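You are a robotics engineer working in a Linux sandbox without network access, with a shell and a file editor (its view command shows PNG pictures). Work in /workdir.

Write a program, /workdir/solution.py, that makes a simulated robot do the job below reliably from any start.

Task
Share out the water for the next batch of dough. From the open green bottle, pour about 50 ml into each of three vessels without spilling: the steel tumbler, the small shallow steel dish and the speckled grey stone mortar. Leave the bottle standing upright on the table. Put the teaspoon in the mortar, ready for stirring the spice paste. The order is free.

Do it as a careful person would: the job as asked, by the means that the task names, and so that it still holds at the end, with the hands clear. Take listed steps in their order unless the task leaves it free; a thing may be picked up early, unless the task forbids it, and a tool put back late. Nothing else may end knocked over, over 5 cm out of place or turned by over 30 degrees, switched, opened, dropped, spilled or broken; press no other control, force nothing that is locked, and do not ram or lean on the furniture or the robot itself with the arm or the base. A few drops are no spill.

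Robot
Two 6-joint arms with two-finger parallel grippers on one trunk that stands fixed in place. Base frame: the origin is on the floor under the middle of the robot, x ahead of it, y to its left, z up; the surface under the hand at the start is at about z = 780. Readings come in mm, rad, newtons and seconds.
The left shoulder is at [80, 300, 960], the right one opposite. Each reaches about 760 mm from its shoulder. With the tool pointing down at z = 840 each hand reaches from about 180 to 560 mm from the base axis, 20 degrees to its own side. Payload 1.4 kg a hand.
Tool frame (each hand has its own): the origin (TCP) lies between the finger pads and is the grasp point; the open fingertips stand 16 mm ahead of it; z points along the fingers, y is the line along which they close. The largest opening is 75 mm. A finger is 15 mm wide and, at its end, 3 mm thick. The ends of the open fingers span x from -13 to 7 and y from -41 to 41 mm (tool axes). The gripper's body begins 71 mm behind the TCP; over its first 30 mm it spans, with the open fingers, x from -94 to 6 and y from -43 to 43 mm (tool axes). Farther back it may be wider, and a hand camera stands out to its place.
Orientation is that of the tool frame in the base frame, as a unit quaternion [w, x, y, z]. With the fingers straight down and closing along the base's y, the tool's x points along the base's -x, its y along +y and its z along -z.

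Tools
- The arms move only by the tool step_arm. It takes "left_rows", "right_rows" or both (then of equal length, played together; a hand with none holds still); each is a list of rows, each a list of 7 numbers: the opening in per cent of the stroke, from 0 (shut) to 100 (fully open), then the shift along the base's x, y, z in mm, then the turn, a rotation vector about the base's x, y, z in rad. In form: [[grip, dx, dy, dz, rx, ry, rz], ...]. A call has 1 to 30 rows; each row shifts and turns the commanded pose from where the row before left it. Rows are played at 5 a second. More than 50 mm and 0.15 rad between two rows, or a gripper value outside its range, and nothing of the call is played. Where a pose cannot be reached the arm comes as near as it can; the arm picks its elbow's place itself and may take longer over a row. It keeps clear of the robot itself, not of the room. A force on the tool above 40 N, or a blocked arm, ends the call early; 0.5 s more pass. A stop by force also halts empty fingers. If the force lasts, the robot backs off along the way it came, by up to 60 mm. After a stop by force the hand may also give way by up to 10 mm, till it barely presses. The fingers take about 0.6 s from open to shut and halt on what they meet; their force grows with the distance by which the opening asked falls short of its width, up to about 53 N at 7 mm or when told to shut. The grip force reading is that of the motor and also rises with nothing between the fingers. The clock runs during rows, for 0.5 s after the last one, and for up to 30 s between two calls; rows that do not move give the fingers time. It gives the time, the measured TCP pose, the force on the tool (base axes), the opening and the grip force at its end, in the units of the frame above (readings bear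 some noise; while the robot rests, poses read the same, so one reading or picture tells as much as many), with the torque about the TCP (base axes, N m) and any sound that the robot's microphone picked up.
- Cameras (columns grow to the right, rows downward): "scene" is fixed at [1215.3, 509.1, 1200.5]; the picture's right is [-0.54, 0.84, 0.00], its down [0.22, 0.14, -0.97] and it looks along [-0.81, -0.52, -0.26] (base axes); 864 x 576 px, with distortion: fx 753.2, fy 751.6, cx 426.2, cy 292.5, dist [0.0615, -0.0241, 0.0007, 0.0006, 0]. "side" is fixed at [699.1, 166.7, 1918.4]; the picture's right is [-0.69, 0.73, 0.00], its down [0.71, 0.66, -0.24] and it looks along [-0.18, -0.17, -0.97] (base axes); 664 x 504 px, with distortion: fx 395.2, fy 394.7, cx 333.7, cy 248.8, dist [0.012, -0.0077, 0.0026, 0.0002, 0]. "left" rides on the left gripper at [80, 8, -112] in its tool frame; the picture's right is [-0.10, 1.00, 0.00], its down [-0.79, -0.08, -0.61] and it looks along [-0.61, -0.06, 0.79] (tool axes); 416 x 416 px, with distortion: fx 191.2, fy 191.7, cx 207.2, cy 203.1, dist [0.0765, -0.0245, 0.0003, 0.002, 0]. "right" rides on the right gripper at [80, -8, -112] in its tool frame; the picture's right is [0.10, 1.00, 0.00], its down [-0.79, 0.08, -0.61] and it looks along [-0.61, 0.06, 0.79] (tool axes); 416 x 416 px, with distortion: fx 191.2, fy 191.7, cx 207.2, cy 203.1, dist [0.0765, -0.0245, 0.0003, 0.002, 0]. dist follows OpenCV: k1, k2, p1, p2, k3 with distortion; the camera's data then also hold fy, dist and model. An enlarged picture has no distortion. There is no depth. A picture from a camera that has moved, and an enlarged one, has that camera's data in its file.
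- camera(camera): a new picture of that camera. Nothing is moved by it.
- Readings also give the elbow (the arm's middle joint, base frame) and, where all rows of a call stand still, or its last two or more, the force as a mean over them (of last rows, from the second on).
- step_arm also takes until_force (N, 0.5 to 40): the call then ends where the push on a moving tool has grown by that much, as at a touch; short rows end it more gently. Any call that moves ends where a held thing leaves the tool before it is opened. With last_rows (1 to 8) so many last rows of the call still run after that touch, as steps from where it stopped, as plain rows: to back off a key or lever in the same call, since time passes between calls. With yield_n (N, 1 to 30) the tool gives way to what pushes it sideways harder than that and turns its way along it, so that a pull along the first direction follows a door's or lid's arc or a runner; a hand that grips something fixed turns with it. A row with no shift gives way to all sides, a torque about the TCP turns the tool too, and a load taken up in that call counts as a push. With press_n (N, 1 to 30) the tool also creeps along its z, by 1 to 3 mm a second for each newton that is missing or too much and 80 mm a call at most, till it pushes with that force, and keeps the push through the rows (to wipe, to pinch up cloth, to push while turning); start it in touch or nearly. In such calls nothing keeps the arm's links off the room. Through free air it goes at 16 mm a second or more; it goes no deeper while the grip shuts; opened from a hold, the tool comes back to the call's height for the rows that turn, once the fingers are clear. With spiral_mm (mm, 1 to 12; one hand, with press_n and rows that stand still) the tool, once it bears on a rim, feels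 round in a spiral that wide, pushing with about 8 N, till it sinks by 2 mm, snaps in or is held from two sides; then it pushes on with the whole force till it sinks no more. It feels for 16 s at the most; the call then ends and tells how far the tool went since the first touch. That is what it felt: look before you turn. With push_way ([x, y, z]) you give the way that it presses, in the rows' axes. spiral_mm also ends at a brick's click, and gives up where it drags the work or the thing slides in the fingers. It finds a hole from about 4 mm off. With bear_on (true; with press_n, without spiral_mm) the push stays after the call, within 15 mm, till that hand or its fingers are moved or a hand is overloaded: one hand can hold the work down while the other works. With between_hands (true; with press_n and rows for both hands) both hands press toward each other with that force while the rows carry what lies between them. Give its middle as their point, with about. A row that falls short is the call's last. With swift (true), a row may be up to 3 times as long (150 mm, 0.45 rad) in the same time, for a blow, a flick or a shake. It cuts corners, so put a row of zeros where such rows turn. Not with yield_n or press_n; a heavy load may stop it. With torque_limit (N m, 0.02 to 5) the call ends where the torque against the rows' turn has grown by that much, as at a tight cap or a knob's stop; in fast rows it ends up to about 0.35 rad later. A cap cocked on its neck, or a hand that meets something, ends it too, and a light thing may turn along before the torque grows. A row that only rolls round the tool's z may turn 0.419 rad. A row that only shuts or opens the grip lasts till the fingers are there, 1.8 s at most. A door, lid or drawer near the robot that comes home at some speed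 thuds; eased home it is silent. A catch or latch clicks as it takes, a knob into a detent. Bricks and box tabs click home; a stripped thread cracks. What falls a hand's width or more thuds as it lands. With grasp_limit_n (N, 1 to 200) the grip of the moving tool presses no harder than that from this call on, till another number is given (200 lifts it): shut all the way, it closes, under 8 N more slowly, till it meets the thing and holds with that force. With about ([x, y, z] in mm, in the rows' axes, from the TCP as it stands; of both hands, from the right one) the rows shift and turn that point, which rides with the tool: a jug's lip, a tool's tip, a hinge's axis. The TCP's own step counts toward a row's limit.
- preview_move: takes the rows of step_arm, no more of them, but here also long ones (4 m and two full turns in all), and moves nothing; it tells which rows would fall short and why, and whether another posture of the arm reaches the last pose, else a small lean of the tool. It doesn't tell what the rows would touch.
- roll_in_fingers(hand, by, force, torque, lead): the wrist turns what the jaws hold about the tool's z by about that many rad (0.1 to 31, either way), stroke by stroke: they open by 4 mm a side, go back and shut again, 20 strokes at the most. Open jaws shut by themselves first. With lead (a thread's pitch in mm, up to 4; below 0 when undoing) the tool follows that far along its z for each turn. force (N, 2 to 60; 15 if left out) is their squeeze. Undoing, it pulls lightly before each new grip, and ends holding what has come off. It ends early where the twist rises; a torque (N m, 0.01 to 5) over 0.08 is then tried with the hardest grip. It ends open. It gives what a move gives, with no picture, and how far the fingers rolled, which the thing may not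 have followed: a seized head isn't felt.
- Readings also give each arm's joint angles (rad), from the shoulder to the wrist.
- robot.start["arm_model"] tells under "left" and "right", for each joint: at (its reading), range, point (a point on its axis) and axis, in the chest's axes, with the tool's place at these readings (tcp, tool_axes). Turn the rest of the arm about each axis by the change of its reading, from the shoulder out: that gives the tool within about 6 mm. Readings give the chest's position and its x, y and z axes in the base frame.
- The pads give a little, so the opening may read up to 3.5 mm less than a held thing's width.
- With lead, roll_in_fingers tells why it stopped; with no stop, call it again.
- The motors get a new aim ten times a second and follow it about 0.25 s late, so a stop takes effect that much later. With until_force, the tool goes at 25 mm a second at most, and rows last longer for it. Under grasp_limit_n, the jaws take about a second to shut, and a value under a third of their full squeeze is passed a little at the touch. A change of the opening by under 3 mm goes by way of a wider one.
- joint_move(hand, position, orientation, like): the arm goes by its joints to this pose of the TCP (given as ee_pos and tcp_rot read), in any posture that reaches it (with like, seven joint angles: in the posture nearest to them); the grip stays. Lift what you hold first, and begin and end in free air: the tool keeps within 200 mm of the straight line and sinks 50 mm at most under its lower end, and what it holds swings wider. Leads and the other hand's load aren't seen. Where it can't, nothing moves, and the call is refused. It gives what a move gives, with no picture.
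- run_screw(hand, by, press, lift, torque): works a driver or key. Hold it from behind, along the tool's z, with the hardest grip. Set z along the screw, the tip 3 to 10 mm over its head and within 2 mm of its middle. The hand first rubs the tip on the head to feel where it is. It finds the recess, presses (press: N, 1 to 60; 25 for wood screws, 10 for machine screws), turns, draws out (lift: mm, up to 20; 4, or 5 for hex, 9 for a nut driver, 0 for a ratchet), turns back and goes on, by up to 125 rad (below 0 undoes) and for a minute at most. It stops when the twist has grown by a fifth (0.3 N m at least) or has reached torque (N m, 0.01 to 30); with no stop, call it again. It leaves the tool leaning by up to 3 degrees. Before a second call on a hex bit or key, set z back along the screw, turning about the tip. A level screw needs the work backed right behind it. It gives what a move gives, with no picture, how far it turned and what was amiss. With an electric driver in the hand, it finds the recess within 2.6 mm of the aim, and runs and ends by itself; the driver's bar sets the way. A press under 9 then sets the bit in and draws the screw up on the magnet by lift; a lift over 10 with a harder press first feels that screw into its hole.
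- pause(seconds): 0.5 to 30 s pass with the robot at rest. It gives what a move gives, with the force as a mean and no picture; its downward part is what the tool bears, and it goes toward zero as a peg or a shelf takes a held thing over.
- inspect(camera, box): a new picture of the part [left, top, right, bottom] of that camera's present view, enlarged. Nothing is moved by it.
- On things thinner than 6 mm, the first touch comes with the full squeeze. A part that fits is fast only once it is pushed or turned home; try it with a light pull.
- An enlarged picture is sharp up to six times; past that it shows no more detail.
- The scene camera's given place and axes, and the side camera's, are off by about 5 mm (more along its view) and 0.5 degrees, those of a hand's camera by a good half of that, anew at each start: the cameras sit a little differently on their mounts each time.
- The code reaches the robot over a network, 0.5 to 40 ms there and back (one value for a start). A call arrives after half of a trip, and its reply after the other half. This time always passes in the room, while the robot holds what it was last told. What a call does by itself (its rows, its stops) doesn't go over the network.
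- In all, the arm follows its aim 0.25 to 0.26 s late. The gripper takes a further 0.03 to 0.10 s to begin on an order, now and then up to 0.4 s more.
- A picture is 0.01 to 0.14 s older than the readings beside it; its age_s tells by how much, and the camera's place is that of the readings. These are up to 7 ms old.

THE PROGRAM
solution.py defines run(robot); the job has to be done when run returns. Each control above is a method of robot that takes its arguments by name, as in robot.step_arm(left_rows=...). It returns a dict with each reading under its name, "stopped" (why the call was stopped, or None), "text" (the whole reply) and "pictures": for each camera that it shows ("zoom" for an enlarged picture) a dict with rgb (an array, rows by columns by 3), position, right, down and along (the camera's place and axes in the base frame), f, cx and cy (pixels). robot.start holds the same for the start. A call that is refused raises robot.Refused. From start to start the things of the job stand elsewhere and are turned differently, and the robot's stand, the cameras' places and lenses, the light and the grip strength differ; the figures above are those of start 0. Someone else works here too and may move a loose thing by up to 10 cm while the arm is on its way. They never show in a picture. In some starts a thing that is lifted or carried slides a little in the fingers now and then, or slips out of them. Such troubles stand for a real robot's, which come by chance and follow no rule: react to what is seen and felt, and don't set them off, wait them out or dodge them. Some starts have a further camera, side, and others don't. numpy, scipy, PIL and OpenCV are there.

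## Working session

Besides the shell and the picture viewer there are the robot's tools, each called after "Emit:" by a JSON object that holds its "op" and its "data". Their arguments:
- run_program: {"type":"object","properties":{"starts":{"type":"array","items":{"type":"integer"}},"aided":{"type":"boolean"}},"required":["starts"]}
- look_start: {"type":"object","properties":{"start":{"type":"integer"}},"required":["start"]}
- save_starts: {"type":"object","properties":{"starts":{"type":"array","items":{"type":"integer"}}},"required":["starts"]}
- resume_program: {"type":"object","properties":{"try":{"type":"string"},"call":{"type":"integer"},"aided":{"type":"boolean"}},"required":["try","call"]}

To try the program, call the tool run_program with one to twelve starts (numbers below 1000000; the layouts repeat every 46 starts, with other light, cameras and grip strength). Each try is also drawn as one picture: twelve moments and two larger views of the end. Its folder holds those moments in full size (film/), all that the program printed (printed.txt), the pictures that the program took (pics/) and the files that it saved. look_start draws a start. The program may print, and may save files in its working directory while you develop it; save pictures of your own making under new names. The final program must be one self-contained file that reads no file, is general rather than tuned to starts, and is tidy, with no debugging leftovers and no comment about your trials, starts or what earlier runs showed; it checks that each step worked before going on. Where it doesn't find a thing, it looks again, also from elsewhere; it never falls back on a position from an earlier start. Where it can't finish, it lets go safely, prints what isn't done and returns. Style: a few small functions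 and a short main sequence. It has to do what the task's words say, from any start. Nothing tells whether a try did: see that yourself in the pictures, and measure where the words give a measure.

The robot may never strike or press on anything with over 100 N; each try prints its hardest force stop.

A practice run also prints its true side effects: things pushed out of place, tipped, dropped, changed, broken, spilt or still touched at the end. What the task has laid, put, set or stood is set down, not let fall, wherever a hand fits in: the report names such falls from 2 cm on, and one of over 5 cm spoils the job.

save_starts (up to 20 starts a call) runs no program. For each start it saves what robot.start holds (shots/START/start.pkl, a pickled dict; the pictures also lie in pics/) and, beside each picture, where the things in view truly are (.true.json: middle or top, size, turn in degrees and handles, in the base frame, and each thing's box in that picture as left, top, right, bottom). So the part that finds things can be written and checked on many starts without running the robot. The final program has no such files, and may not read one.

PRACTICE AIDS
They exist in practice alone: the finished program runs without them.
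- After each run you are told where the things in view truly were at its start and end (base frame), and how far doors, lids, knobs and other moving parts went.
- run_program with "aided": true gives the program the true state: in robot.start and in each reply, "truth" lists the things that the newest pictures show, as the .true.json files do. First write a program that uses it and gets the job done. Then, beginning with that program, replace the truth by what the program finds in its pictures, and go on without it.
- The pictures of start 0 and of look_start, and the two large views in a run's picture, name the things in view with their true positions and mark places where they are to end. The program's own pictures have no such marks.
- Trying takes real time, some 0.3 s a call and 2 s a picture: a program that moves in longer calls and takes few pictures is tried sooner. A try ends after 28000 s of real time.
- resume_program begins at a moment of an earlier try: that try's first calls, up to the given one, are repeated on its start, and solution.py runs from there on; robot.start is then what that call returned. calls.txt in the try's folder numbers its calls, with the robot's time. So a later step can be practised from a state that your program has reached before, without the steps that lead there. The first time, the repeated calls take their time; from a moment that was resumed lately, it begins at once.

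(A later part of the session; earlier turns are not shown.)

```bash
cd /workdir && cat src/d_see.py src/e_know.py
```

```text
# ---------------------------------------------------------------- pictures and outlines

RING = np.array([(np.cos(angle), np.sin(angle), 0) for angle in np.arange(8) * np.pi / 4])


def ramp(value, zero, one):
    return np.clip((value - zero) / (one - zero), 0, 1)


def blur(image, sigma):
    return cv2.GaussianBlur(image, (0, 0), sigma)


def sample(image, pixels):
    flat = np.clip(pixels, -9, 9999).astype(np.float32).reshape(-1, pixels.shape[-2], 2)
    return cv2.remap(image, flat, None, cv2.INTER_LINEAR).reshape(pixels.shape[:-1] + image.shape[2:])


def colours(rgb):
    """Brightness, redness and yellowness, on a log scale so that shadows change the first alone."""
    red, green, blue = np.moveaxis(np.log(blur(rgb.astype(np.float32), 0.6) + 6), -1, 0)
    return green, red - green, green - blue


def cloth_tint(rgb):
    light, red, yellow = colours(rgb)
    cloth = (yellow > 0.4) & (np.abs(red - 0.06) < 0.12) & (light > 4.7)
    return (float(np.median(red[cloth])), float(np.median(yellow[cloth]))) if cloth.sum() > 500 else (0.06, 0.6)


class View:
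    """A picture with its camera and with maps of its edges and of the stuff that it shows.
    pixel is the size of the finest detail that counts; arm is the arm that carries the camera, if any."""

    def __init__(self, picture, tint, pixel, arm=None):
        self.pose, self.arm, self.pixel = camera_pose(picture), arm, pixel
        self.f, self.centre = picture["f"], np.array([picture["cx"], picture["cy"]])
        self.doubt = (4, 4, 6, 0.4, 0.4, 0.4)
        light, red, yellow = colours(picture["rgb"])
        red, yellow = red - tint[0], yellow - tint[1]
        mixed = picture["rgb"].astype(np.float32) @ np.float32([[0, 2.5, 0], [1, -2.5, 1.5], [0, 0, -1.5]])
        self.image = blur(mixed, 0.6) / (blur(mixed[..., :1], 5 * pixel)[..., None] + 15)
        grain = ndimage.median_filter(np.abs(light - blur(light, 2 * pixel)), 7)
        self.stuff = {"cloth": ramp(yellow, -0.45, -0.25) * ramp(np.abs(red - 0.02), 0.16, 0.08) * ramp(light, 3.9, 4.2),
                      "green": ramp(red, -0.05, -0.16) * ramp(yellow, -0.45, -0.28),
                      "steel": ramp(yellow, -0.22, -0.4),
                      "stone": ramp(yellow, 0, -0.25) * ramp(grain, 0.015, 0.05)}
        down, right = np.gradient(blur(self.image, 0.7 * pixel) * pixel, axis=(0, 1))
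        tensor = np.dstack([(right ** 2 - down ** 2).sum(-1), (2 * right * down).sum(-1)])
        self.edges = blur(tensor / ((right ** 2 + down ** 2).sum(-1, keepdims=True) + 0.04 ** 2), 0.6 * pixel)
        self.clear = np.ones_like(light)
        if arm:
            self.joints, self.pose, self.doubt = arm.joints - arm.offset, arm.tool @ arm.mount, (3, 3, 3, 0.8, 0.8, 0.8)
            self.clear[max(0, int(self.centre[1] + 0.27 * self.f)):] = 0

    def pose_by_arm(self, change=0.0):
        return self.arm.tools(self.joints + self.arm.offset + change) @ self.arm.mount

    def hide(self, balls):
        """Leave out what these balls cover."""
        depths = place(inv(self.pose), balls[:, :3])[:, 2]
        for pixel, radius, depth in zip(self.project(balls[:, :3]), balls[:, 3], depths):
            if depth > radius + 20:
                cv2.circle(self.clear, np.rint(pixel).astype(int).tolist(), int(radius * self.f / depth), 0, -1)

    def project(self, points):
        local = place(inv(self.pose), points)
        return self.centre + self.f * local[..., :2] / np.maximum(local[..., 2:], 1.0)

    def edge_across(self, pixels, directions):
        """1 where a clear edge runs across the direction, -1 where it runs along it."""
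        (x, y), (straight, diagonal) = np.moveaxis(unit(directions), -1, 0), np.moveaxis(sample(self.edges, pixels), -1, 0)
        return straight * (x * x - y * y) + diagonal * 2 * x * y


def find_mount(views, mount):
    """Where a hand's camera truly sits, from the outline of the open fingers in its pictures."""
    finger = np.array([(6, 49, -22), (6, 45.4, -12), (6, 41, 12), (6, 39, 15), (-2, 37.5, 13), (-10, 37.5, 4.5), (-20, 37.5, -14)])
    outline = blend(finger, np.arange(0, 6, 0.2)) * np.array([[[1, 1, 1]], [[1, -1, 1]]])
    for step in (1.6, 0.4):
        mounts = shift(*combinations(*[step * np.arange(-5, 6)] * 3)) @ mount
        local = place(inv(mounts)[:, None], outline)
        rays = local[..., :2] / local[..., 2:]
        along = np.gradient(rays, axis=-2)
        mount = mounts[sum(view.edge_across(view.centre + view.f * rays, along) for view in views).sum((1, 2)).argmin()]
    return mount


class Thing:
    """Something that is known by its outline and by the stuff that fills it."""

    pose = None

    def picture_of(self, view, poses, points, normals):
        """Pixels of outline points, and their outward normals in the picture in pixels to the mm."""
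        local = inv(view.pose) @ poses
        seen = place(local, points)
        scale = view.f / np.maximum(seen[..., 2:], 1.0)
        return view.centre + scale * seen[..., :2], unit(normals @ np.swapaxes(local[..., :2, :3], -1, -2)) * scale

    def likeness(self, view, poses):
        """How well a picture bears out the thing at each pose: near 1 for a full, clear match."""
        _, pixels, normals, shown = self.outline(view, poses)
        weight = shown * sample(view.clear, pixels)
        sharp = (weight * view.edge_across(pixels, normals)).sum(-1)
        sharp /= np.maximum(weight.sum(-1), 0.7 * shown.sum(-1) + 1e-6)
        deep, inside, outside = (sample(view.stuff[self.stuff], pixels + out * normals)
                                 for out in (-self.filled[:, None], -self.filled[:, None] / 2, 6))
        weight = weight * (self.filled > 0)
        contrast = (weight * ((deep + inside) / 2 - 0.7 * outside)).sum(-1) / np.maximum(weight.sum(-1), 8)
        return np.maximum(sharp, 0) * np.clip(0.3 + contrast, 0, 1) + 0.1 * contrast

    def edge_offsets(self, view, pixels, normals, reach):
        """How far out from each outline point (mm) the picture's edge lies, and how distinct it is."""
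        steps = np.linspace(-reach, reach, 25)
        line = pixels[:, None] + steps[:, None] * normals[:, None]
        across, wide = unit(normals)[:, None] * 0.7 * view.pixel, 3 * normals[:, None]
        change = norm(sample(view.image, line + across) - sample(view.image, line - across), axis=-1)
        contrast = sample(view.stuff[self.stuff], line - wide) - sample(view.stuff[self.stuff], line + wide)
        score = change * (0.4 + np.maximum(contrast, 0)) * np.exp(-0.7 * (steps / reach) ** 2) * sample(view.clear, line + wide)
        return steps[score.argmax(1)], ramp(score.max(1), 0.01, 0.08)


class Vessel(Thing):
    """A round thing with a profile of (height, radius). Steel shows its whole rim, and is grey inside that alone."""

    yaws, doubt = np.zeros(1), (60, 60, 0, 0, 0, 0)

    def __init__(self, stuff, profile):
        heights, radii = np.transpose(profile).astype(float)
        self.stuff, self.height, self.radius = stuff, heights[-1], radii.max()
        side = np.arange(heights[0] + 5, self.height - 2, 9.0)
        foot, rim = (np.arange(0, 2 * np.pi, 9 / radius) for radius in radii[[0, -1]])
        part = np.repeat([0, 1, 2, 3], [len(side), len(side), len(foot), len(rim)])
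        self.flank, self.foot, self.bright = np.choose(part, [1, -1, 0, 0]), part == 2, (part == 3) & (stuff == "steel")
        self.filled = 13.0 * (self.bright | (stuff != "steel"))
        self.z = np.r_[side, side, foot * 0 + heights[0], rim * 0 + self.height]
        self.angle, self.r = np.r_[side * 0, side * 0, foot, rim], np.interp(self.z, heights, radii)
        low, high = np.maximum(self.z - 3, heights[0]), np.minimum(self.z + 3, self.height)
        self.slope = (np.interp(high, heights, radii) - np.interp(low, heights, radii)) / (high - low)
        top = np.array([0, 0, self.height])
        self.core = top * np.linspace(0.1, 0.9, 8)[:, None] if stuff == "green" else top + 0.6 * self.radius * RING

    def outline(self, view, poses):
        """Points of the outline in the thing's frame, their pixels and normals, and which of them show."""
        eye = (inv(poses) @ view.pose)[..., None, :3, 3]
        graze = (self.r - self.slope * (self.z - eye[..., 2])) / np.maximum(np.hypot(eye[..., 0], eye[..., 1]), 1)
        offset = self.angle + self.flank * np.arccos(np.clip(graze, -1, 1))
        angle = np.arctan2(eye[..., 1], eye[..., 0]) + offset
        cos, sin, side = np.cos(angle), np.sin(angle), self.flank != 0
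        points = np.stack([self.r * cos, self.r * sin, self.z + 0 * cos], -1)
        along = np.stack([np.where(side, self.slope * cos, -sin), np.where(side, self.slope * sin, cos), side + 0 * cos], -1)
        normals = np.cross(along, points - eye)
        middle = np.where(self.bright, self.height, self.height / 2)[:, None] * [0, 0, 1]
        normals *= np.sign((normals * (points - middle)).sum(-1, keepdims=True))
        crease = (np.cos(offset) > graze) != (self.foot == (eye[..., 2] < self.z))
        return (points, *self.picture_of(view, poses, points, normals), np.where(side, np.abs(graze) < 0.97, crease | self.bright))

    def block(self):
        return block(disc(*self.pose[:2, 3], self.radius), TABLE + self.height)


class Spoon(Thing):
    """The teaspoon; its origin is under the middle of its bowl, and x runs from the handle to the tip."""

    stuff, height, radius, core = "steel", 14.0, 23.0, 7 * RING + [0, 0, 9]
    yaws, doubt = np.arange(0, 360, 6), (60, 60, 0, 0, 0, 20)

    def __init__(self):
        angle = np.radians(np.linspace(-150, 150, 15))
        bowl = np.c_[23 * np.cos(angle), 14.3 * np.sin(angle), 9 + 0 * angle]
        x = np.linspace(-114, -28, 12)
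        handle = np.c_[x, np.interp(x, [-114, -100, -50], [4, 4.5, 2.5]), np.interp(x, [-100, -66, -32], [3, 7, 13])]
        rim = np.vstack([handle * [1, -1, 1], bowl, handle[::-1]])
        self.points, self.along = rim, np.gradient(rim, axis=0)
        self.filled = np.clip(np.abs(rim[:, 1]), 2, 9)

    def outline(self, view, poses):
        sight = self.points - (inv(poses) @ view.pose)[..., None, :3, 3]
        pixels, normals = self.picture_of(view, poses, self.points, np.cross(sight, self.along))
        return self.points, pixels, normals, np.ones(pixels.shape[:-1], bool)

    def likeness(self, view, poses):
        _, pixels, normals, _ = self.outline(view, poses)
        on_cloth = sample(view.stuff["cloth"] * view.clear + 1 - view.clear, pixels + 9 * normals).mean(-1)
        return super().likeness(view, poses) * ramp(on_cloth, 0.4, 0.8)

    def block(self):
        return block(np.any([disc(*point[:2], 12) for point in place(self.pose, np.linspace([12, 0, 0], [-108, 0, 0], 12))], 0), TABLE + 14)


def make_things():
    return {"bottle": Vessel("green", [(2, 33.3), (10, 35.8), (43, 35.7), (73, 35), (103, 34.3), (133, 35), (173, 36),
                                       (193, 34), (203, 31), (213, 27), (223, 21.6), (233, 16.3), (236, 15.9), (253.5, 15.9)]),
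            "tumbler": Vessel("steel", [(1, 27.6), (85, 33), (94, 35.3)]),
            "dish": Vessel("steel", [(1, 40), (24, 47.5), (30, 50.3)]),
            "mortar": Vessel("stone", [(2, 43.5), (10, 42.5), (25, 51.5), (40, 60), (55, 63.2), (87.5, 65)]),
            "spoon": Spoon()}


def twist(before, after):
    """The small motion between two poses, as a shift of the base origin and a rotation vector."""
    change = after @ inv(before)
    return np.r_[change[:3, 3], Rotation.from_matrix(change[:3, :3]).as_rotvec()]


def adjust(sightings, reach=5.0, joint_doubt=None):
    """Fit the poses of things and cameras to the edges in the pictures, each within its doubt.
    sightings holds (view, thing, the thing's rough pose as that view shows it).
    With joint_doubt the zero errors of the arms' joints are fitted too and returned."""
    bodies = list({id(body): body for sighting in sightings for body in sighting[:2]}.values())
    arms = list({body.arm for body in bodies if getattr(body, "arm", None)}) if joint_doubt is not None else []
    given, count = {body: body.pose for body in bodies}, 6 * (len(bodies) + len(arms))

    def pose_of(body, values):
        pose, own = given[body], 6 * bodies.index(body)
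        if getattr(body, "arm", None) in arms:
            shared = 6 * (len(bodies) + arms.index(body.arm))
            pose = body.pose_by_arm(values[shared:shared + 6] * joint_doubt)
        return pose @ nudge(values[own:own + 6] * body.doubt)

    levers = {body: np.transpose([100 * twist(given[body], pose_of(body, step)) for step in np.eye(count) / 100]) for body in bodies}
    values = np.zeros(count)
    for stage, search in enumerate((reach, reach, reach / 2, 2.5)):
        matches = []
        for view, thing, rough in sightings:
            points, pixels, normals, shown = thing.outline(view, thing.pose if stage else rough)
            offsets, distinct = thing.edge_offsets(view, pixels, normals, search)
            matches.append((view, thing, points, pixels + offsets[:, None] * normals, normals, shown * distinct))
        for tolerance in (1.5, 1.5, 1.0) if stage else (30, 10, 4, 2):
            matrix, vector = np.eye(count), -values
            for view, thing, points, targets, normals, weight in matches:
                points = place(thing.pose, points)
                pixels, scale = view.project(points), norm(normals, axis=1) + 1e-9
                miss = ((targets - pixels) * normals).sum(1) / scale ** 2
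                plane = np.c_[normals, -((pixels - view.centre) * normals).sum(1) / view.f] @ view.pose[:3, :3].T / scale[:, None]
                rows = np.c_[plane, np.cross(points, plane)] @ (levers[thing] - levers[view])
                noise = np.hypot(0.8, view.pixel * 0.7 / scale)
                weight = weight / (noise ** 2 + (miss / tolerance) ** 2) / 3
                matrix, vector = matrix + (rows.T * weight) @ rows, vector + (rows.T * weight) @ miss
            values = values + np.linalg.solve(matrix, vector)
            for body in bodies:
                body.pose = pose_of(body, values)
    return {arm: values[6 * (len(bodies) + k):][:6] * joint_doubt for k, arm in enumerate(arms)}


def sight_angle(view, points, point):
    eye = view.pose[:3, 3]
    return np.degrees(norm(unit(points - eye) - unit(point - eye), axis=-1))


def candidates(view, thing, spots):
    """The best few poses, on the given spots of the table, for a thing in one picture: (likeness, pose)."""
    inside, outside = (sample(view.stuff[thing.stuff] * view.clear, view.project(spots[:, None] + offsets)).mean(-1)
                       for offsets in (thing.core, thing.core.mean(0) + 1.4 * thing.radius * RING))
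    promise = inside - 0.7 * outside
    count = np.clip(np.count_nonzero(promise > 0.08), 1, max(1200 // len(thing.yaws), 70))
    poses = (shift(*spots[np.argsort(-promise)[:count]].T)[:, None] @ turn("z", thing.yaws)).reshape(-1, 4, 4)
    scores, found = thing.likeness(view, poses), []
    while len(found) < 3 and scores.max() > 0.15:
        x, y, yaw = combinations(range(-6, 7, 2), range(-6, 7, 2), (-4, -2, 0, 2, 4) if thing.doubt[5] else [0])
        near = poses[scores.argmax()] @ shift(x, y) @ turn("z", yaw)
        fine = thing.likeness(view, near)
        found.append((fine.max(), near[fine.argmax()]))
        scores[norm(poses[:, :3, 3] - near[0, :3, 3], axis=1) < 60] = 0
    return found


def locate(views, thing, spots, slack):
    """Put a thing on the spot that most views agree on, a hand's camera within slack degrees.
    Returns its sightings; thing.votes tells how sure that is."""
    middle, votes, choices = thing.core.mean(0), np.zeros(len(spots)), []
    for view in views:
        found = candidates(view, thing, spots)
        if found:
            misses = np.array([sight_angle(view, spots + middle, pose[:3, 3] + middle) for _, pose in found])
            support = np.array([[score ** 2] for score, _ in found]) * np.exp(-0.5 * (misses / (slack if view.arm else 1.5)) ** 2)
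            votes += support.max(0)
            choices.append((view, found, support))
    best = votes.argmax()
    ranked = sorted(((support[:, best].max(), view, found[support[:, best].argmax()][1]) for view, found, support in choices), key=lambda c: -c[0])
    sightings = [(view, thing, pose) for support, view, pose in ranked if support > 0.06]
    thing.votes = votes[best]
    if sightings:
        thing.pose = sightings[0][2]
    return [sighting for sighting in sightings if sighting[2][:3, 0] @ thing.pose[:3, 0] > 0.9]


def count_on_grid(views, masks, height):
    """For each grid cell, in how many views the point at this height above it falls on the mask."""
    cells = np.dstack([GRID_X, GRID_Y, GRID_X * 0 + TABLE + height])
    return sum(sample(mask, view.project(cells)) > 0.5 for view, mask in zip(views, masks))


def hull_of(pixels, shape):
    return cv2.fillConvexPoly(np.zeros(shape, np.float32), cv2.convexHull(np.clip(pixels, -9999, 9999).astype(np.int32)), 1)


def map_table(views, things):
    """Where on the grid the bare cloth was seen, and whatever else stands on it as layers of obstacles.
    A point is taken if two views show something unknown there and none sees the cloth through it."""
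    cloth = [cv2.erode(view.stuff["cloth"] * view.clear, np.ones((3, 3))) for view in views]
    bare = count_on_grid(views, cloth, 0)
    table = hull_of(np.argwhere(ndimage.binary_opening(bare > 1, iterations=5))[:, ::-1], GRID_X.shape) > 0
    inner, unknown = ndimage.binary_erosion(table, iterations=3), []
    for view in views:
        points = np.c_[GRID_X[inner], GRID_Y[inner], np.full(inner.sum(), TABLE)][::7]
        mask = hull_of(view.project(points[place(inv(view.pose), points)[:, 2] > 30]), view.clear.shape)
        for thing in things:
            _, pixels, normals, shown = thing.outline(view, thing.pose)
            mask *= 1 - hull_of((pixels + 6 * normals)[shown], mask.shape)
        unknown.append(mask * view.clear * (1 - view.stuff["cloth"]))
    blocks = {}
    for height, top in zip((8, 26, 44, 62, 80), (22, 40, 58, 76, 105)):
        taken = inner & (count_on_grid(views, cloth, height) == 0) & (count_on_grid(views, unknown, height) > 1)
        blocks[f"clutter up to {top}"] = block(ndimage.binary_opening(taken, iterations=2), TABLE + top)
    return table & ndimage.binary_closing(bare > 0, iterations=2), blocks


# ---------------------------------------------------------------- what the robot knows of its workplace

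PARK = (-35, -25, 75, 70, 0, 0)
LOOKOUTS = np.array([(-10, -25, 68, 97, 0, 0), (15, -40, 82, 96, -10, 0), (50, -23, 69, 96, -5, -108), (-20, -18, 70, 96, 5, -95)])
SURE = 0.3


def table_spots(step):
    """Points of the table's plane within the arms' reach."""
    x, y = combinations(np.arange(200, 900, step), np.arange(-640, 641, step))
    return np.c_[x, y, np.full(len(x), TABLE)][np.hypot(x - 60, np.abs(y) - 300) < 830]


def sight_line(eye, target):
    """Balls along each line of sight, ending short of the target."""
    points = blend(np.stack(np.broadcast_arrays(eye, target - 75 * unit(target - eye)), -2), np.linspace(0.1, 1, 20))
    return np.concatenate([points, np.full(points.shape[:-1] + (1,), 15.0)], -1)


class Kitchen:
    def __init__(self, robot):
        pictures = robot.start["pictures"]
        self.robot, self.arms, self.things = robot, (Arm(robot, "right"), Arm(robot, "left")), make_things()
        self.lenses = {name: (picture["f"], np.array([picture["cx"], picture["cy"]]), np.array(picture["rgb"].shape[1::-1]))
                       for name, picture in pictures.items()}
        self.tints = {name: cloth_tint(picture["rgb"]) for name, picture in pictures.items()}
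        self.scene, self.scene_doubt = camera_pose(pictures["scene"]), (4, 4, 6, 0.4, 0.4, 0.4)
        self.bare, self.fixtures = None, {**fixed_blocks(), "unknown": block(GRID_X > 200, 1040)}
        self.standing, self.done, self.water, self.targets = set(), set(), None, {}

    def other(self, arm):
        return self.arms[arm is self.arms[0]]

    def blocks(self, *leave_out):
        return without({**self.fixtures, **{name: self.things[name].block() for name in self.standing}}, *leave_out)

    def free_spots(self, step, radius, *leave_out):
        """Spots of bare cloth with room for something round, and how much room is to spare."""
        spots, blocks = table_spots(step), {**self.blocks(*leave_out), "table": block(~self.bare, TABLE)}
        spare = clearance(blocks, place_balls(shift(*spots.T), [(0, 0, 0, radius)]))
        usable = (spare > 20) & (np.abs(spots[:, 1]) < 480)
        return spots[usable], spare[usable]

    def go(self, arm, joints):
        if np.abs(joints - arm.goal).max() > 3:
            arm.travel(joints, self.blocks(), self.other(arm).balls())

    def go_to(self, arm, tool):
        self.go(arm, joints_for(arm.side, tool))

    def park(self, arm):
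        self.go(arm, arm.mirrored(PARK))

    def go_both(self, arm, joints, other_joints):
        """Move both arms, one after the other, in an order that keeps them apart."""
        other = self.other(arm)
        way, other_way = arm.balls(np.linspace(arm.goal, joints, 9)), other.balls(np.linspace(other.goal, other_joints, 9))
        first, last = (min(gap_between(way, other_way[k]).min(), gap_between(other_way, way[-1 - k]).min()) for k in (0, -1))
        if max(first, last) < 15:
            self.park(other)
        elif last > first:
            self.go(other, other_joints)
        self.go(arm, joints)
        self.go(other, other_joints)

    def picture(self, arm, middle=None, radius=None, detail=1.3):
        """A view from an arm's camera or the scene camera: all it sees, or a ball of the room, enlarged.
        The list is empty if the ball is out of sight."""
        name, pose = (arm.name, arm.tool @ arm.mount) if arm else ("scene", self.scene)
        f, centre, size = self.lenses[name]
        box, depth = [0, 0, *size], 500
        if middle is not None:
            x, y, depth = place(inv(pose), [middle])[0]
            depth = max(depth, 60)
            pixel, half = centre + f * np.array([x, y]) / depth, f * radius / depth
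            box = np.r_[np.clip(pixel - half, 0, size), np.clip(pixel + half, 0, size)]
            if (box[2:] - box[:2]).min() < half / 2:
                return []
        picture = self.robot.inspect(camera=name, box=[int(edge) for edge in box])["pictures"]["zoom"]
        view = View(picture, self.tints[name], max(1, detail * picture["f"] / depth) if middle is not None else 1 if arm else 1.3, arm)
        if not arm:
            view.pose, view.doubt = self.scene, self.scene_doubt
        for each in self.arms:
            view.hide(arm_balls(each.side, each.joints, opening=each.opening) + [0, 0, 0, 4 * (each is arm)])
        return [view]

    def look_round(self, jitter):
        views = []
        for arm in self.arms:
            if arm.bottle is not None or arm.spoon is not None:
                continue
            self.park(self.other(arm))
            own = []
            for joints in LOOKOUTS + jitter * RANDOM.normal(size=LOOKOUTS.shape) * [2, 0.3, 0, 0, 1, 2]:
                self.go(arm, arm.mirrored(np.clip(joints, JOINT_RANGE[:, 0] + 3, JOINT_RANGE[:, 1] - 3)))
                own += self.picture(arm)
            arm.mount = find_mount(own, arm.mount)
            views += own
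        self.park(self.arms[1])
        return views + self.picture(None)

    def need(self, *names):
        """Make sure that the places of these things are known."""
        if not self.standing >= set(names):
            self.survey(set(names))
        if not self.standing >= set(names):
            raise Trouble("cannot find the " + " and the ".join(set(names) - self.standing))

    def survey(self, needed):
        """Find the things, the errors of the arms' readings, and whatever else is on the table."""
        vessels = ["tumbler", "dish", "mortar"] + ["bottle"] * all(arm.bottle is None for arm in self.arms)
        hand_views, spots = [], table_spots(6)
        for jitter in (0, 8, 8):
            *more, scene = self.look_round(jitter)
            hand_views += more
            views = hand_views + [scene]
            for view in hand_views:
                view.pose = view.pose_by_arm()
            sightings = {name: locate(views, self.things[name], spots, 4) for name in vessels}
            self.standing = {name for name in vessels if self.things[name].votes > SURE}
            sightings = [sighting for name in self.standing for sighting in sightings[name]]
            for arm, change in adjust(sightings, joint_doubt=np.array([0.5, 0.6, 0.6, 2, 2, 2])).items():
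                arm.correct(change)
            for view in set(hand_views) - {view for view, _, _ in sightings}:
                view.pose = view.pose_by_arm()
            locate(views, self.things["spoon"], spots, 1.5)
            self.standing |= {"spoon"} if self.things["spoon"].votes > SURE / 2 else set()
            if self.standing >= needed:
                break
        self.scene, self.scene_doubt = scene.pose, (2, 2, 3, 0.15, 0.15, 0.15)
        self.bare, clutter = map_table(views, [self.things[name] for name in self.standing])
        self.fixtures = {**fixed_blocks(), **clutter}

    def watch(self, arm, tools, target, wish, *leave_out):
        """Bring an arm to the first of the tool poses that it is to work through, and aim the other arm's camera at
        the target from near a wished place."""
        watcher, work = self.other(arm), joints_for(arm.side, tools)
        eyes = wish + 170 * RANDOM.normal(size=(5000, 3)) * RANDOM.random((5000, 1))
        x, y, z = (target - eyes).T
        aims = turn("z", bearing(y, x)) @ turn("y", bearing(np.hypot(x, y), z)) @ turn("z", RANDOM.uniform(-180, 180, len(x)))
        joints = joints_for(watcher.side, shift(*eyes.T) @ aims @ turn("y", 9) @ shift(*-watcher.mount[:3, 3]))
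        reached = joint_margin(joints) > 4
        if not reached.any():
            raise Trouble(f"the {watcher.name} camera cannot be aimed")
        eyes, joints, line = eyes[reached], joints[reached], sight_line(eyes[reached], target)
        room = watcher.room(joints, self.blocks(), arm.balls(work))
        seen = np.min([clearance(self.blocks("table", *leave_out), line), gap_between(line, arm.balls(work[:2])),
                       gap_between(watcher.balls(joints), sight_line(self.scene[:3, 3], target)) - 30], 0)
        cost = norm(eyes - wish, axis=1) + 15 * np.maximum(60 - room, 0) + 3 * np.maximum(20 - seen, 0)
        self.go_both(arm, work[0], joints[(cost + 0.3 * np.abs(joints - watcher.goal).sum(1)).argmin()])

    def watch_vessel(self, arm, tools, name):
        rim = self.things[name].pose[:3, 3] + [0, 0, self.things[name].height]
        self.watch(arm, tools, rim, np.array([470, -arm.side * max(300 - arm.side * rim[1], 130), 1120]), name)

    def find_again(self, name, views):
        """Sightings of a thing near where it last stood; none if the views leave doubt."""
        thing, spots = self.things[name], table_spots(6)
        before = thing.pose
        sightings = locate(views, thing, spots[norm(spots - before[:3, 3], axis=1) < 140], 1.5)
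        if thing.votes < SURE / 2:
            thing.pose = before
            return []
        return sightings

    def find_held(self, arm, views):
        """Sightings of the bottle in a hand, where it may have slid."""
        bottle = self.things["bottle"]
        rough = arm.tool @ arm.bottle
        for spread in (1, 1, 0.4, 0.2):
            steps = np.vstack([np.zeros(6), spread * RANDOM.normal(size=(300, 6)) * [6, 6, 9, 3, 3, 0]])
            poses = rough @ shift(z=112) @ shift(*steps[:, :3].T) @ turn("x", steps[:, 3]) @ turn("y", steps[:, 4]) @ shift(z=-112)
            rough = poses[sum(bottle.likeness(view, poses) for view in views).argmax()]
        bottle.pose, bottle.doubt = rough, (10, 10, 10, 3, 3, 0)
        return [(view, bottle, rough) for view in views if bottle.likeness(view, rough) > 0.2]

    def examine(self, arm, name):
        """Look at a thing with an arm's camera, and bring both into agreement. Returns how far off it stood."""
        thing = self.things[name]
        before, middle = thing.pose, place(thing.pose, thing.core).mean(0)
        views = self.picture(arm, middle, 200) + self.picture(None, middle, 220)
        sightings = self.find_again(name, views)
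        if not sightings:
            self.standing.remove(name)
            raise Trouble(f"the {name} is not where it was")
        own = [sighting for sighting in sightings if sighting[0].arm]
        adjust(own or sightings, 4)
        if own:
            arm.correct(joints_for(arm.side, own[0][0].pose @ inv(arm.mount)) - arm.joints)
        return norm((thing.pose - before)[:3, 3])
```

```bash
cd /workdir && cat src/f_job.py src/g_spoon.py; cat dev/stub.py dev/hook.py
```

```text
# ---------------------------------------------------------------- taking the bottle and standing it down

BODY, NECK = shift(3, 0, 112) @ turn("y", 96), shift(-2, 0, 246) @ turn("y", 130)
YAWS = turn("z", np.arange(-180, 180, 10))
ENOUGH = 12.0


def way_in(tools):
    """From above and behind, along the fingers to each grasp, and straight up."""
    back = tools @ shift(z=-75)
    return np.stack([shift(z=80) @ back, back, tools, shift(z=130) @ tools], -3)


def best_grasps(arm, spots, grip, blocks):
    """For a bottle on each spot: the ease of the best grasp, the bottle's pose turned to suit it, and how strained
    the arm is by a bent wrist or a stretched elbow."""
    poses = shift(*spots.T)[:, None] @ YAWS
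    eases, joints = ease(arm.side, way_in(poses @ grip), blocks), joints_for(arm.side, poses @ grip)
    strain = 0.06 * np.abs(joints[..., 4]) + 0.15 * np.maximum(100 - joints[..., 2], 0)
    best = range(len(spots)), (eases - strain).argmax(1)
    return eases[best], poses[best], strain[best]


def grasp_ease(kitchen, arm, grip):
    return best_grasps(arm, kitchen.things["bottle"].pose[None, :3, 3], grip, kitchen.blocks("bottle"))[0][0]


def lift_bottle(kitchen, arm, grip):
    bottle = kitchen.things["bottle"]
    bottle.pose = best_grasps(arm, bottle.pose[None, :3, 3], grip, kitchen.blocks("bottle"))[1][0]
    facing = bottle.pose[:3, :3].copy()
    kitchen.park(kitchen.other(arm))
    kitchen.go_to(arm, way_in(bottle.pose @ grip)[0])
    for up, back in ((80, 75), (0, 75), (0, 34)):
        arm.move(shift(z=up) @ bottle.pose @ grip @ shift(z=-back))
        arm.settle()
        if kitchen.examine(arm, "bottle") > 25:
            raise Trouble("the bottle has been moved")
        bottle.pose[:3, :3] = facing
    for back in (34, 17, 0):
        arm.move(bottle.pose @ grip @ shift(z=-back), speed=60)
        arm.settle(2.5)
    arm.jaws(0, grasp_limit_n=32)
    if not (60 < arm.opening < 74 if grip is BODY else 25 < arm.opening < 45):
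        raise Trouble("the fingers missed the bottle")
    arm.bottle = inv(arm.tool) @ bottle.pose
    kitchen.standing.remove("bottle")
    arm.move(shift(z=140) @ bottle.pose @ grip, speed=110)
    arm.settle(6)


def stand_bottle(kitchen, arm, taker=None):
    """Stand the bottle on a free spot: one where taker can grasp its body, or else one out of the spoon's way."""
    bottle, blocks, (spots, free) = kitchen.things["bottle"], kitchen.blocks(), kitchen.free_spots(24, 37)
    eases, poses, strain = best_grasps(arm, spots, inv(arm.bottle), blocks)
    merit = 0.15 * np.minimum(free, 70) - strain
    if taker:
        taken, _, strain = best_grasps(taker, spots, BODY, blocks)
        eases, merit = np.minimum(eases, taken), merit - strain
    else:
        for name in kitchen.standing & {"spoon", "mortar"}:
            merit += 0.08 * np.minimum(norm(spots - kitchen.things[name].pose[:3, 3], axis=1), 250)
    if eases.max(initial=0) < ENOUGH:
        raise Trouble("no free spot for the bottle")
    pose = poses[np.where(eases >= ENOUGH, merit + np.minimum(eases, 22), -np.inf).argmax()]
    kitchen.park(kitchen.other(arm))
    kitchen.go_to(arm, shift(z=130) @ pose @ inv(arm.bottle))
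    for up in (130, 25):
        arm.move(shift(z=up) @ pose @ inv(arm.bottle), speed=110)
        arm.settle()
    arm.move(shift(z=-8) @ pose @ inv(arm.bottle), speed=35)
    arm.relax()
    bottle.pose, bottle.doubt = shift(*(arm.tool @ arm.bottle)[:2, 3], TABLE), Vessel.doubt
    arm.bottle = None
    kitchen.standing.add("bottle")
    arm.jaws(100)
    arm.move(*way_in(arm.tools(arm.goal))[1::-1], speed=90)
    kitchen.examine(arm, "bottle")


def take_bottle(kitchen, arm):
    """Get the bottle's body into this hand, first moving it to a handier spot if need be."""
    if kitchen.other(arm).bottle is not None:
        stand_bottle(kitchen, kitchen.other(arm), arm)
    if arm.bottle is None and grasp_ease(kitchen, arm, BODY) < ENOUGH:
        best, helper, grip = max(((grasp_ease(kitchen, helper, grip) + 5 * (helper is arm), helper, grip)
                                  for helper in kitchen.arms for grip in (NECK, BODY)), key=lambda choice: choice[0])
        if best < 5:
            raise Trouble("no hand can get at the bottle")
        lift_bottle(kitchen, helper, grip)
        stand_bottle(kitchen, helper, arm)
    if arm.bottle is None:
        lift_bottle(kitchen, arm, BODY)


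# ---------------------------------------------------------------- pouring

DOSE, VESSELS = 50.0, ("mortar", "tumbler", "dish")
LEVELS, LEVEL_VOLUMES = (0, 5, 11, 20, 30, 34, 40, 46, 70), (0, 13, 36, 72, 112, 128, 152, 175, 267)
TILTS, TILT_VOLUMES = (115, 105, 103, 101, 99, 98, 97, 96, 95, 94, 93, 92, 91), (5, 20, 26, 35, 46, 54, 65, 80, 100, 123, 149, 177, 206)


def tilt_for(volume):
    """The tilt of the bottle at which this much water stays in it."""
    return np.interp(volume, TILT_VOLUMES, TILTS)


def tipped(mouth, spin, angle):
    """The bottle's pose when tipped about its lip toward the x of mouth; short of level it is held higher."""
    rise = np.interp(angle, (70, 83, 90), (140, 55, 0))
    return shift(z=rise) @ mouth @ shift(-6) @ turn("y", angle) @ shift(-15, 0, -254) @ turn("z", spin)


def plan_pour(kitchen, arm, name, steepest):
    """The best way to pour into a vessel: its ease, the lip's pose in the vessel's frame, and the bottle's spin."""
    vessel, grip = kitchen.things[name], BODY if arm.bottle is None else inv(arm.bottle)
    heading, spin, height = combinations(np.arange(-180, 180, 10), np.arange(-135, 136, 15), (22, 34, 48, 65))
    lips = shift(z=vessel.height + height) @ turn("z", heading)
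    poses = tipped((vessel.pose @ lips)[:, None], spin[:, None], np.array([70, 83, 91, steepest]))
    eases = ease(arm.side, poses @ grip, kitchen.blocks("bottle"), place_balls(inv(grip), BOTTLE_BALLS))
    _, _, elbow, _, wrist, _ = joints_for(arm.side, poses[:, 2] @ grip).T
    eases = np.minimum(eases, 22) * (0.3 + 0.7 * ramp(elbow, 20, 65))
    best = (eases - 0.2 * height + 6 * np.abs(np.sin(np.radians(spin))) - 0.04 * np.abs(wrist)).argmax()
    return eases[best], lips[best], spin[best]


def fitness_to_pour(kitchen, arm, name):
    """Ranks the arms: able to fill this vessel, holding the bottle already, able to fill the rest, to grasp."""
    able = {other: min(plan_pour(kitchen, arm, other, 104)[0], ENOUGH) for other in VESSELS if other in kitchen.standing - kitchen.done}
    return able[name], arm.bottle is not None, min(able.values()), "bottle" in kitchen.standing and grasp_ease(kitchen, arm, BODY)


def gauge(kitchen, arm):
    """Hold the bottle upright before the other hand's camera, and read how much water it holds."""
    watcher, bottle = kitchen.other(arm), kitchen.things["bottle"]
    pose = shift(540, 90 * arm.side, TABLE + 210) @ turn("z", -15 * arm.side)
    tool, water = pose @ inv(arm.bottle), place(pose, [(0, 0, 40)])[0]
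    kitchen.watch(arm, tool[None], water, water + [-30, -240 * arm.side, 60])
    arm.settle(6)
    middle = place(arm.tool @ arm.bottle, [(0, 0, 110)])[0]
    sightings = kitchen.find_held(arm, kitchen.picture(watcher, middle, 170) + kitchen.picture(None, middle, 170))
    if not sightings:
        raise Trouble("the bottle is not to be seen in the hand")
    adjust(sightings, 4)
    arm.bottle = inv(arm.tool) @ bottle.pose
    return read_water(kitchen, arm)


def aim_bottle(kitchen, arm, name, steepest):
    """Bring the bottle, nearly level, over a vessel, and check both in the pictures."""
    vessel, watcher = kitchen.things[name], kitchen.other(arm)
    for _ in range(4):
        room, lip, spin = plan_pour(kitchen, arm, name, steepest)
        if room < 3:
            raise Trouble(f"no room to pour into the {name}")
        planned = vessel.pose
        tools = tipped(vessel.pose @ lip, spin, np.array([70, 83, 91, steepest])) @ inv(arm.bottle)
        kitchen.watch_vessel(arm, tools, name)
        arm.settle(8)
        arm.move(tools[1], speed=110)
        arm.settle(5)
        middle = (place(vessel.pose, vessel.core).mean(0) + place(arm.tool @ arm.bottle, [(0, 0, 40)])[0]) / 2
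        views = kitchen.picture(watcher, middle, 250) + kitchen.picture(None, middle, 210)
        seen, held = kitchen.find_again(name, views), kitchen.find_held(arm, views)
        if seen and held:
            adjust(seen + held, 4)
            arm.bottle = inv(arm.tool) @ kitchen.things["bottle"].pose
            if norm(vessel.pose - planned) < 20:
                return vessel.pose @ lip, spin
        arm.move(tools[0])
    raise Trouble(f"the bottle could not be lined up with the {name}")


def tip(arm, mouth, spin, angle):
    """Tip the bottle to an angle, let it run and tip it back. Returns the tilt that it reached."""
    def tools(*angles):
        return tipped(mouth, spin, np.array(angles, float)) @ inv(arm.bottle)

    try:
        arm.move(*tools(89), speed=80)
        arm.settle(3)
        aim = 89
        for short in (1.2, 0):
            aim += max(angle - short - tilt(arm.tool @ arm.bottle), 0)
            arm.move(*tools(aim), speed=18)
        arm.wait(3.5)
        return tilt(arm.tool @ arm.bottle)
    finally:
        if arm.bottle is not None:
            arm.move(*tools(89), speed=50)
            arm.move(*tools(83, 70))


def pour(kitchen, name):
    """Pour one dose in a few goes, coming up to it from below and reading the water after each."""
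    kitchen.need(name, *["bottle"] * all(arm.bottle is None for arm in kitchen.arms))
    arm = max(kitchen.arms, key=lambda arm: fitness_to_pour(kitchen, arm, name))
    take_bottle(kitchen, arm)
    if kitchen.water is None:
        kitchen.water = gauge(kitchen, arm)
    target, lag, caution = kitchen.targets.setdefault(name, kitchen.water - DOSE), 0.0, 0.8
    for _ in range(6):
        if kitchen.water < target + 6:
            return
        angle = tilt_for(target) - lag - caution
        reached = tip(arm, *aim_bottle(kitchen, arm, name, angle + 1), angle)
        before = kitchen.water
        kitchen.expected = np.interp(-(reached + lag), -np.array(TILTS), TILT_VOLUMES)
        kitchen.water = gauge(kitchen, arm)
        lag, caution = (tilt_for(kitchen.water) - reached, 0.0) if kitchen.water < before - 5 else (lag - 0.6, caution / 2)
    raise Trouble(f"the {name} did not get its full share")


# ---------------------------------------------------------------- the teaspoon

PINCH, TIGHT = 30.0, 7.0


def spoon_grips():
    """Tool poses in the spoon's frame, with the fingertips on the table beside the handle: as they reach it, as they
    hold it (a spoon met at an angle swings into line when the fingers shut), and how awkward each is."""
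    along, facing, lean, skew = combinations((-90, -55), (0, 180), (-46, -38, -28, -15, 0, 14, 26), (0, -30, 30))
    finger = turn("y", 180 + lean) @ shift(-3, 0, -15.5)
    return (shift(along) @ turn("z", facing + skew) @ finger, shift(along) @ turn("z", facing) @ finger,
            0.06 * np.abs(lean - 10) + 0.25 * np.abs(skew))


REACHES, HOLDS, AWKWARD = spoon_grips()


def pick_eases(arm, tools, blocks):
    """The ease of coming down to each tool pose; the fingertips are meant to touch the table."""
    blocks, tools = {**blocks, "table": block(GRID_X > -1e3, TABLE - 22)}, tools[..., None, :, :]
    return np.minimum(ease(arm.side, shift(z=80) @ tools, blocks), ease(arm.side, tools, blocks, opening=PINCH))


def way_to_rest(tools):
    return np.stack([shift(z=95) @ tools, tools, shift(z=25) @ tools @ shift(z=-35)], -3)


def best_rests(kitchen, arm, holds):
    """For each hold, the best way to lean the spoon into the mortar: its ease, and the spoon's pose in the mortar's frame."""
    heading, slope, roll = combinations(np.arange(0, 360, 10), (44, 52, 62, 75), (-50, -25, 0, 25, 50))
    rests = turn("z", heading) @ shift(np.interp(slope, (44, 62), (18, 0)), 0, 28) @ turn("y", slope) @ turn("x", roll) @ shift(-23, 0, -9)
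    eases = ease(arm.side, way_to_rest(kitchen.things["mortar"].pose @ rests @ holds[:, None]), kitchen.blocks("spoon"), opening=PINCH)
    best = (np.minimum(eases, 14) - 0.12 * np.abs(slope - 50) - 0.05 * np.abs(roll)).argmax(1)
    return eases[range(len(best)), best], rests[best]


def best_pick(kitchen, limits):
    """The best arm and grip for the spoon where it lies, given a further limit on the ease of each: (ease, arm, grip)."""
    tools = kitchen.things["spoon"].pose @ REACHES
    eases = np.minimum([pick_eases(arm, tools, kitchen.blocks("spoon")) for arm in kitchen.arms], limits)
    arm, grip = np.unravel_index((np.minimum(eases, 14) - AWKWARD + 20 * (eases >= TIGHT)).argmax(), eases.shape)
    return eases[arm, grip], kitchen.arms[arm], grip


def touch_table(arm, tool):
    """Come down on a pose at which the fingertips touch the table, and rest there lightly."""
    arm.move(shift(z=14) @ tool, speed=90)
    arm.settle(2.5)
    for depth in (6, 11, 16):
        arm.move(shift(z=-depth) @ tool, speed=30)
        if arm.tool[2, 3] > tool[2, 3] - depth + 6:
            break


def lift_spoon(kitchen, arm, grip):
    spoon = kitchen.things["spoon"]
    kitchen.park(kitchen.other(arm))
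    kitchen.go_to(arm, shift(z=80) @ spoon.pose @ REACHES[grip])
    for _ in range(2):
        arm.move(shift(z=80) @ spoon.pose @ REACHES[grip])
        arm.settle()
        if kitchen.examine(arm, "spoon") > 25:
            raise Trouble("the spoon has been moved")
    arm.jaws(PINCH / 0.75)
    touch_table(arm, spoon.pose @ REACHES[grip])
    arm.jaws(0, grasp_limit_n=35)
    kitchen.standing.remove("spoon")
    arm.move(shift(z=90) @ spoon.pose @ REACHES[grip], speed=90)
    if not 1.5 < arm.opening < 14:
        raise Trouble("the fingers missed the spoon")
    arm.spoon = inv(HOLDS[grip])


def lay_spoon_handy(kitchen, limits):
    """Move the spoon to a free spot, turned so that it can go from there into the mortar."""
    room, arm, grip = best_pick(kitchen, ROOMY)
    if room < 3:
        raise Trouble("no hand can get at the spoon")
    blocks, spots = kitchen.blocks("spoon"), kitchen.free_spots(36, 12, "spoon")[0]
    poses = (shift(*spots.T)[:, None] @ YAWS[::2] @ shift(47)).reshape(-1, 4, 4)
    eases = np.minimum(pick_eases(arm, poses @ HOLDS[grip], blocks), clearance(without(blocks, "table"), place_balls(poses, SPOON_BALLS)))
    poses, eases = poses[eases > ENOUGH][:1500], eases[eases > ENOUGH][:1500]
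    onward = np.max([np.minimum(pick_eases(taker, poses[:, None] @ REACHES[limit > TIGHT], blocks), limit[limit > TIGHT]
                                - AWKWARD[limit > TIGHT]).max(1, initial=0) for taker, limit in zip(kitchen.arms, limits)], 0)
    if onward.max(initial=0) < 3:
        raise Trouble("no handy spot for the spoon")
    pose = poses[(np.minimum(np.minimum(eases, onward), 18) - 0.01 * norm(poses - kitchen.things["spoon"].pose, axis=(1, 2))).argmax()]
    lift_spoon(kitchen, arm, grip)
    kitchen.go_to(arm, shift(z=80) @ pose @ HOLDS[grip])
    touch_table(arm, pose @ HOLDS[grip])
    arm.spoon, kitchen.things["spoon"].pose = None, pose
    kitchen.standing.add("spoon")
    arm.jaws(PINCH / 0.75)
    arm.move(shift(z=80) @ pose @ HOLDS[grip], speed=90)
    arm.jaws(100)


def take_spoon(kitchen):
    kitchen.need("spoon", "mortar")
    limits = [best_rests(kitchen, arm, HOLDS)[0] for arm in kitchen.arms]
    if best_pick(kitchen, limits)[0] < TIGHT:
        lay_spoon_handy(kitchen, limits)
    room, arm, grip = best_pick(kitchen, limits)
    if room < 0:
        raise Trouble("no way to get the spoon into the mortar")
    lift_spoon(kitchen, arm, grip)
    return arm


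def put_spoon(kitchen):
    arm = next((arm for arm in kitchen.arms if arm.spoon is not None), None) or take_spoon(kitchen)
    kitchen.need("mortar")
    mortar, hold = kitchen.things["mortar"], inv(arm.spoon)
    rest = best_rests(kitchen, arm, hold[None])[1][0]
    kitchen.watch_vessel(arm, way_to_rest(mortar.pose @ rest @ hold), "mortar")
    if kitchen.examine(kitchen.other(arm), "mortar") > 20:
        raise Trouble("the mortar has been moved")
    above, down, away = way_to_rest(mortar.pose @ rest @ hold)
    for tool in (above, shift(z=20) @ down):
        arm.move(tool, speed=90)
        arm.settle(3)
    arm.move(down, speed=40)
    arm.spoon = None
    arm.jaws(PINCH / 0.75)
    arm.move(away, shift(z=80) @ away, speed=90)
    arm.jaws(100)
    check_spoon(kitchen, arm)


# ---------------------------------------------------------------- the job

def rise(arm):
    """Take the hand up from its starting place, to where nothing on the table reaches."""
    up = shift(z=95) @ arm.tool
    arm.move(up, shift(*up[:2, 3], 1095) @ turn("y", 140))


def back_off(arm):
    """After trouble: note a load that was lost, and bring an empty hand up into free air."""
    arm.wait(0.5)
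    if arm.opening < (1.5 if arm.bottle is None else 20):
        arm.bottle = arm.spoon = None
    if arm.bottle is None and arm.spoon is None:
        arm.jaws(100)
        if arm.tool[2, 3] < TABLE + 280:
            back = arm.tool @ shift(z=-60)
            arm.move(back, shift(z=70) @ back, speed=90)


def leave_bottle(kitchen):
    for arm in kitchen.arms:
        if arm.bottle is not None:
            stand_bottle(kitchen, arm)
    kitchen.need("bottle")


def clear_hands(kitchen):
    for arm in kitchen.arms:
        kitchen.park(arm)


def attempt(kitchen, name, step, *details):
    for tries in range(4):
        try:
            for arm in kitchen.arms if tries else ():
                back_off(arm)
            step(kitchen, *details)
            kitchen.done.add(name)
            return
        except (Trouble, kitchen.robot.Refused) as trouble:
            print(f"{name}: {trouble}")
    print(f"Not done: {name}")


def run(robot):
    kitchen = Kitchen(robot)
    for arm in kitchen.arms:
        rise(arm)
    for name in VESSELS:
        attempt(kitchen, name, pour, name)
    attempt(kitchen, "bottle", leave_bottle)
    attempt(kitchen, "spoon", put_spoon)
    attempt(kitchen, "clear hands", clear_hands)


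def read_water(kitchen, arm):
    middle = place(kitchen.things["bottle"].pose, [(0, 0, 30)])[0]
    for camera in (kitchen.other(arm), None):
        kitchen.picture(camera, middle, 62, 0.5)
    return getattr(kitchen, "expected", 175.0)


def check_spoon(kitchen, arm):
    rim = kitchen.things["mortar"].pose[:3, 3] + [0, 0, 80]
    for camera in (arm, kitchen.other(arm), None):
        kitchen.picture(camera, rim, 130)


# ---------------------------------------------------------------- DEV HOOKS
import pickle, time, traceback
np.set_printoptions(precision=1, suppress=True, linewidth=200)
NAMES = {'bottle': 'green water bottle', 'tumbler': 'steel tumbler', 'dish': 'small steel dish', 'mortar': 'mortar', 'spoon': 'teaspoon'}
LOG, REC, TRUTH, STATE = [], [], {}, {'t': 0}
def say(*a):
    LOG.append(f"{STATE['t']:.0f} " + ' '.join(str(x) for x in a)); open('log.txt', 'w').write('\n'.join(LOG) + '\n')
class Spy:
    def __init__(s, r): s.r, s.start, s.Refused = r, r.start, r.Refused
    def __getattr__(s, n):
        def call(**k):
            o = getattr(s.r, n)(**k); STATE['t'] = o.get('t', STATE['t']); STATE['calls'] = STATE.get('calls', 0) + 1
            for t in o.get('truth') or []: TRUTH[t['name']] = t
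            if n == 'inspect': STATE['pic'] = {k: v for k, v in o['pictures']['zoom'].items() if k != 'rgb'}; STATE['n'] = STATE.get('n', -1) + 1
            return o
        return call
def true_of(n):
    t = TRUTH.get(NAMES[n])
    return t and f"true {t['centre']} yaw {t.get('yaw')} tilt {t.get('tilt')} z {t.get('foot_top_z')}"
def believed(k, n):
    p = k.things[n].pose; c = place(p, [(-47, 0, 7) if n == 'spoon' else (0, 0, k.things[n].height / 2)])[0]
    return f"{n} {c} tilt {tilt(p):.1f} " + (f"yaw {bearing(p[1, 0], p[0, 0]):.0f} " if n == 'spoon' else '') + f"votes {k.things[n].votes:.2f} {true_of(n)}"
def wrap(owner, name, after):
    f = owner[name] if isinstance(owner, dict) else getattr(owner, name)
    def g(*a, **k):
        r = f(*a, **k); after(r, *a, **k); return r
    owner.__setitem__(name, g) if isinstance(owner, dict) else setattr(owner, name, g)
def rec_picture(r, k, arm, middle=None, *a, **kw):
    if r:
        v = r[0]; REC.append(dict(n=STATE['n'], t=STATE['t'], by=[f.name for f in traceback.extract_stack()][-5:-2], name=arm.name if arm else 'scene', pic=STATE['pic'], pose=v.pose, pixel=v.pixel,
            tint=k.tints[arm.name if arm else 'scene'], clear=np.packbits(v.clear > 0), things={n: t.pose for n, t in k.things.items()}, truth=dict(TRUTH), tools={a.name: (a.tool, a.bottle, a.spoon) for a in k.arms}, expected=getattr(k, 'expected', None)))
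def err(arm):
    s = steps_between(np.array([arm.tools(arm.goal), arm.tool]))[0]; R = arm.tool[:3, :3]
    return f"err(tool) {s[:3] @ R} {np.degrees(s[3:]) @ R} bias {arm.bias}"
G = globals()
wrap(Kitchen, 'picture', rec_picture)
wrap(Kitchen, 'survey', lambda r, k, *a: [say('survey', believed(k, n)) for n in k.standing] + [say(a.name, 'offset', a.offset, 'mount', a.mount[:3, 3]) for a in k.arms] + [cv2.imwrite('map.png', np.maximum(np.max([(d == 0) * min(2 * (top - TABLE) + 60, 255) for n, (d, top) in k.blocks('table').items()], 0), k.bare * 50).astype(np.uint8)[::-1, ::-1])])
wrap(Kitchen, 'examine', lambda r, k, arm, n: say(f'examine {r:.1f}', believed(k, n), 'off', arm.offset))
wrap(Arm, 'settle', lambda r, arm, *a: say('  settle', arm.name[0], arm.tool[:3, 3], err(arm)))
wrap(Arm, 'jaws', lambda r, arm, g, **k: say('  jaws', arm.name[0], g, arm.opening, arm.tool[:3, 3], err(arm), 'call', STATE['calls']))
wrap(G, 'aim_bottle', lambda r, k, arm, n, *a: say('aim', believed(k, 'bottle'), '|', believed(k, n), 'spin', r[1], 'head', round(bearing(r[0][1, 0], r[0][0, 0])), 'h', r[0][2, 3] - TABLE, 'grip', (inv(BODY) @ inv(arm.bottle))[:3, 3]))
wrap(G, 'tip', lambda r, arm, m, s, angle: say(f'tip want {angle:.2f} reached {r:.2f}'))
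wrap(G, 'gauge', lambda r, k, arm: say(f'gauge {r:.1f}', believed(k, 'bottle'), 'grip', (inv(BODY) @ inv(arm.bottle))[:3, 3], 'call', STATE['calls']))
_run = run
def run(robot):
    t0 = time.time()
    try: _run(Spy(robot))
    except Exception: print(traceback.format_exc()[-1500:])
    finally: pickle.dump(REC, open('rec.pkl', 'wb')); print('sim', STATE['t'], 'real', round(time.time() - t0), *STATE.get('brief', []))
```

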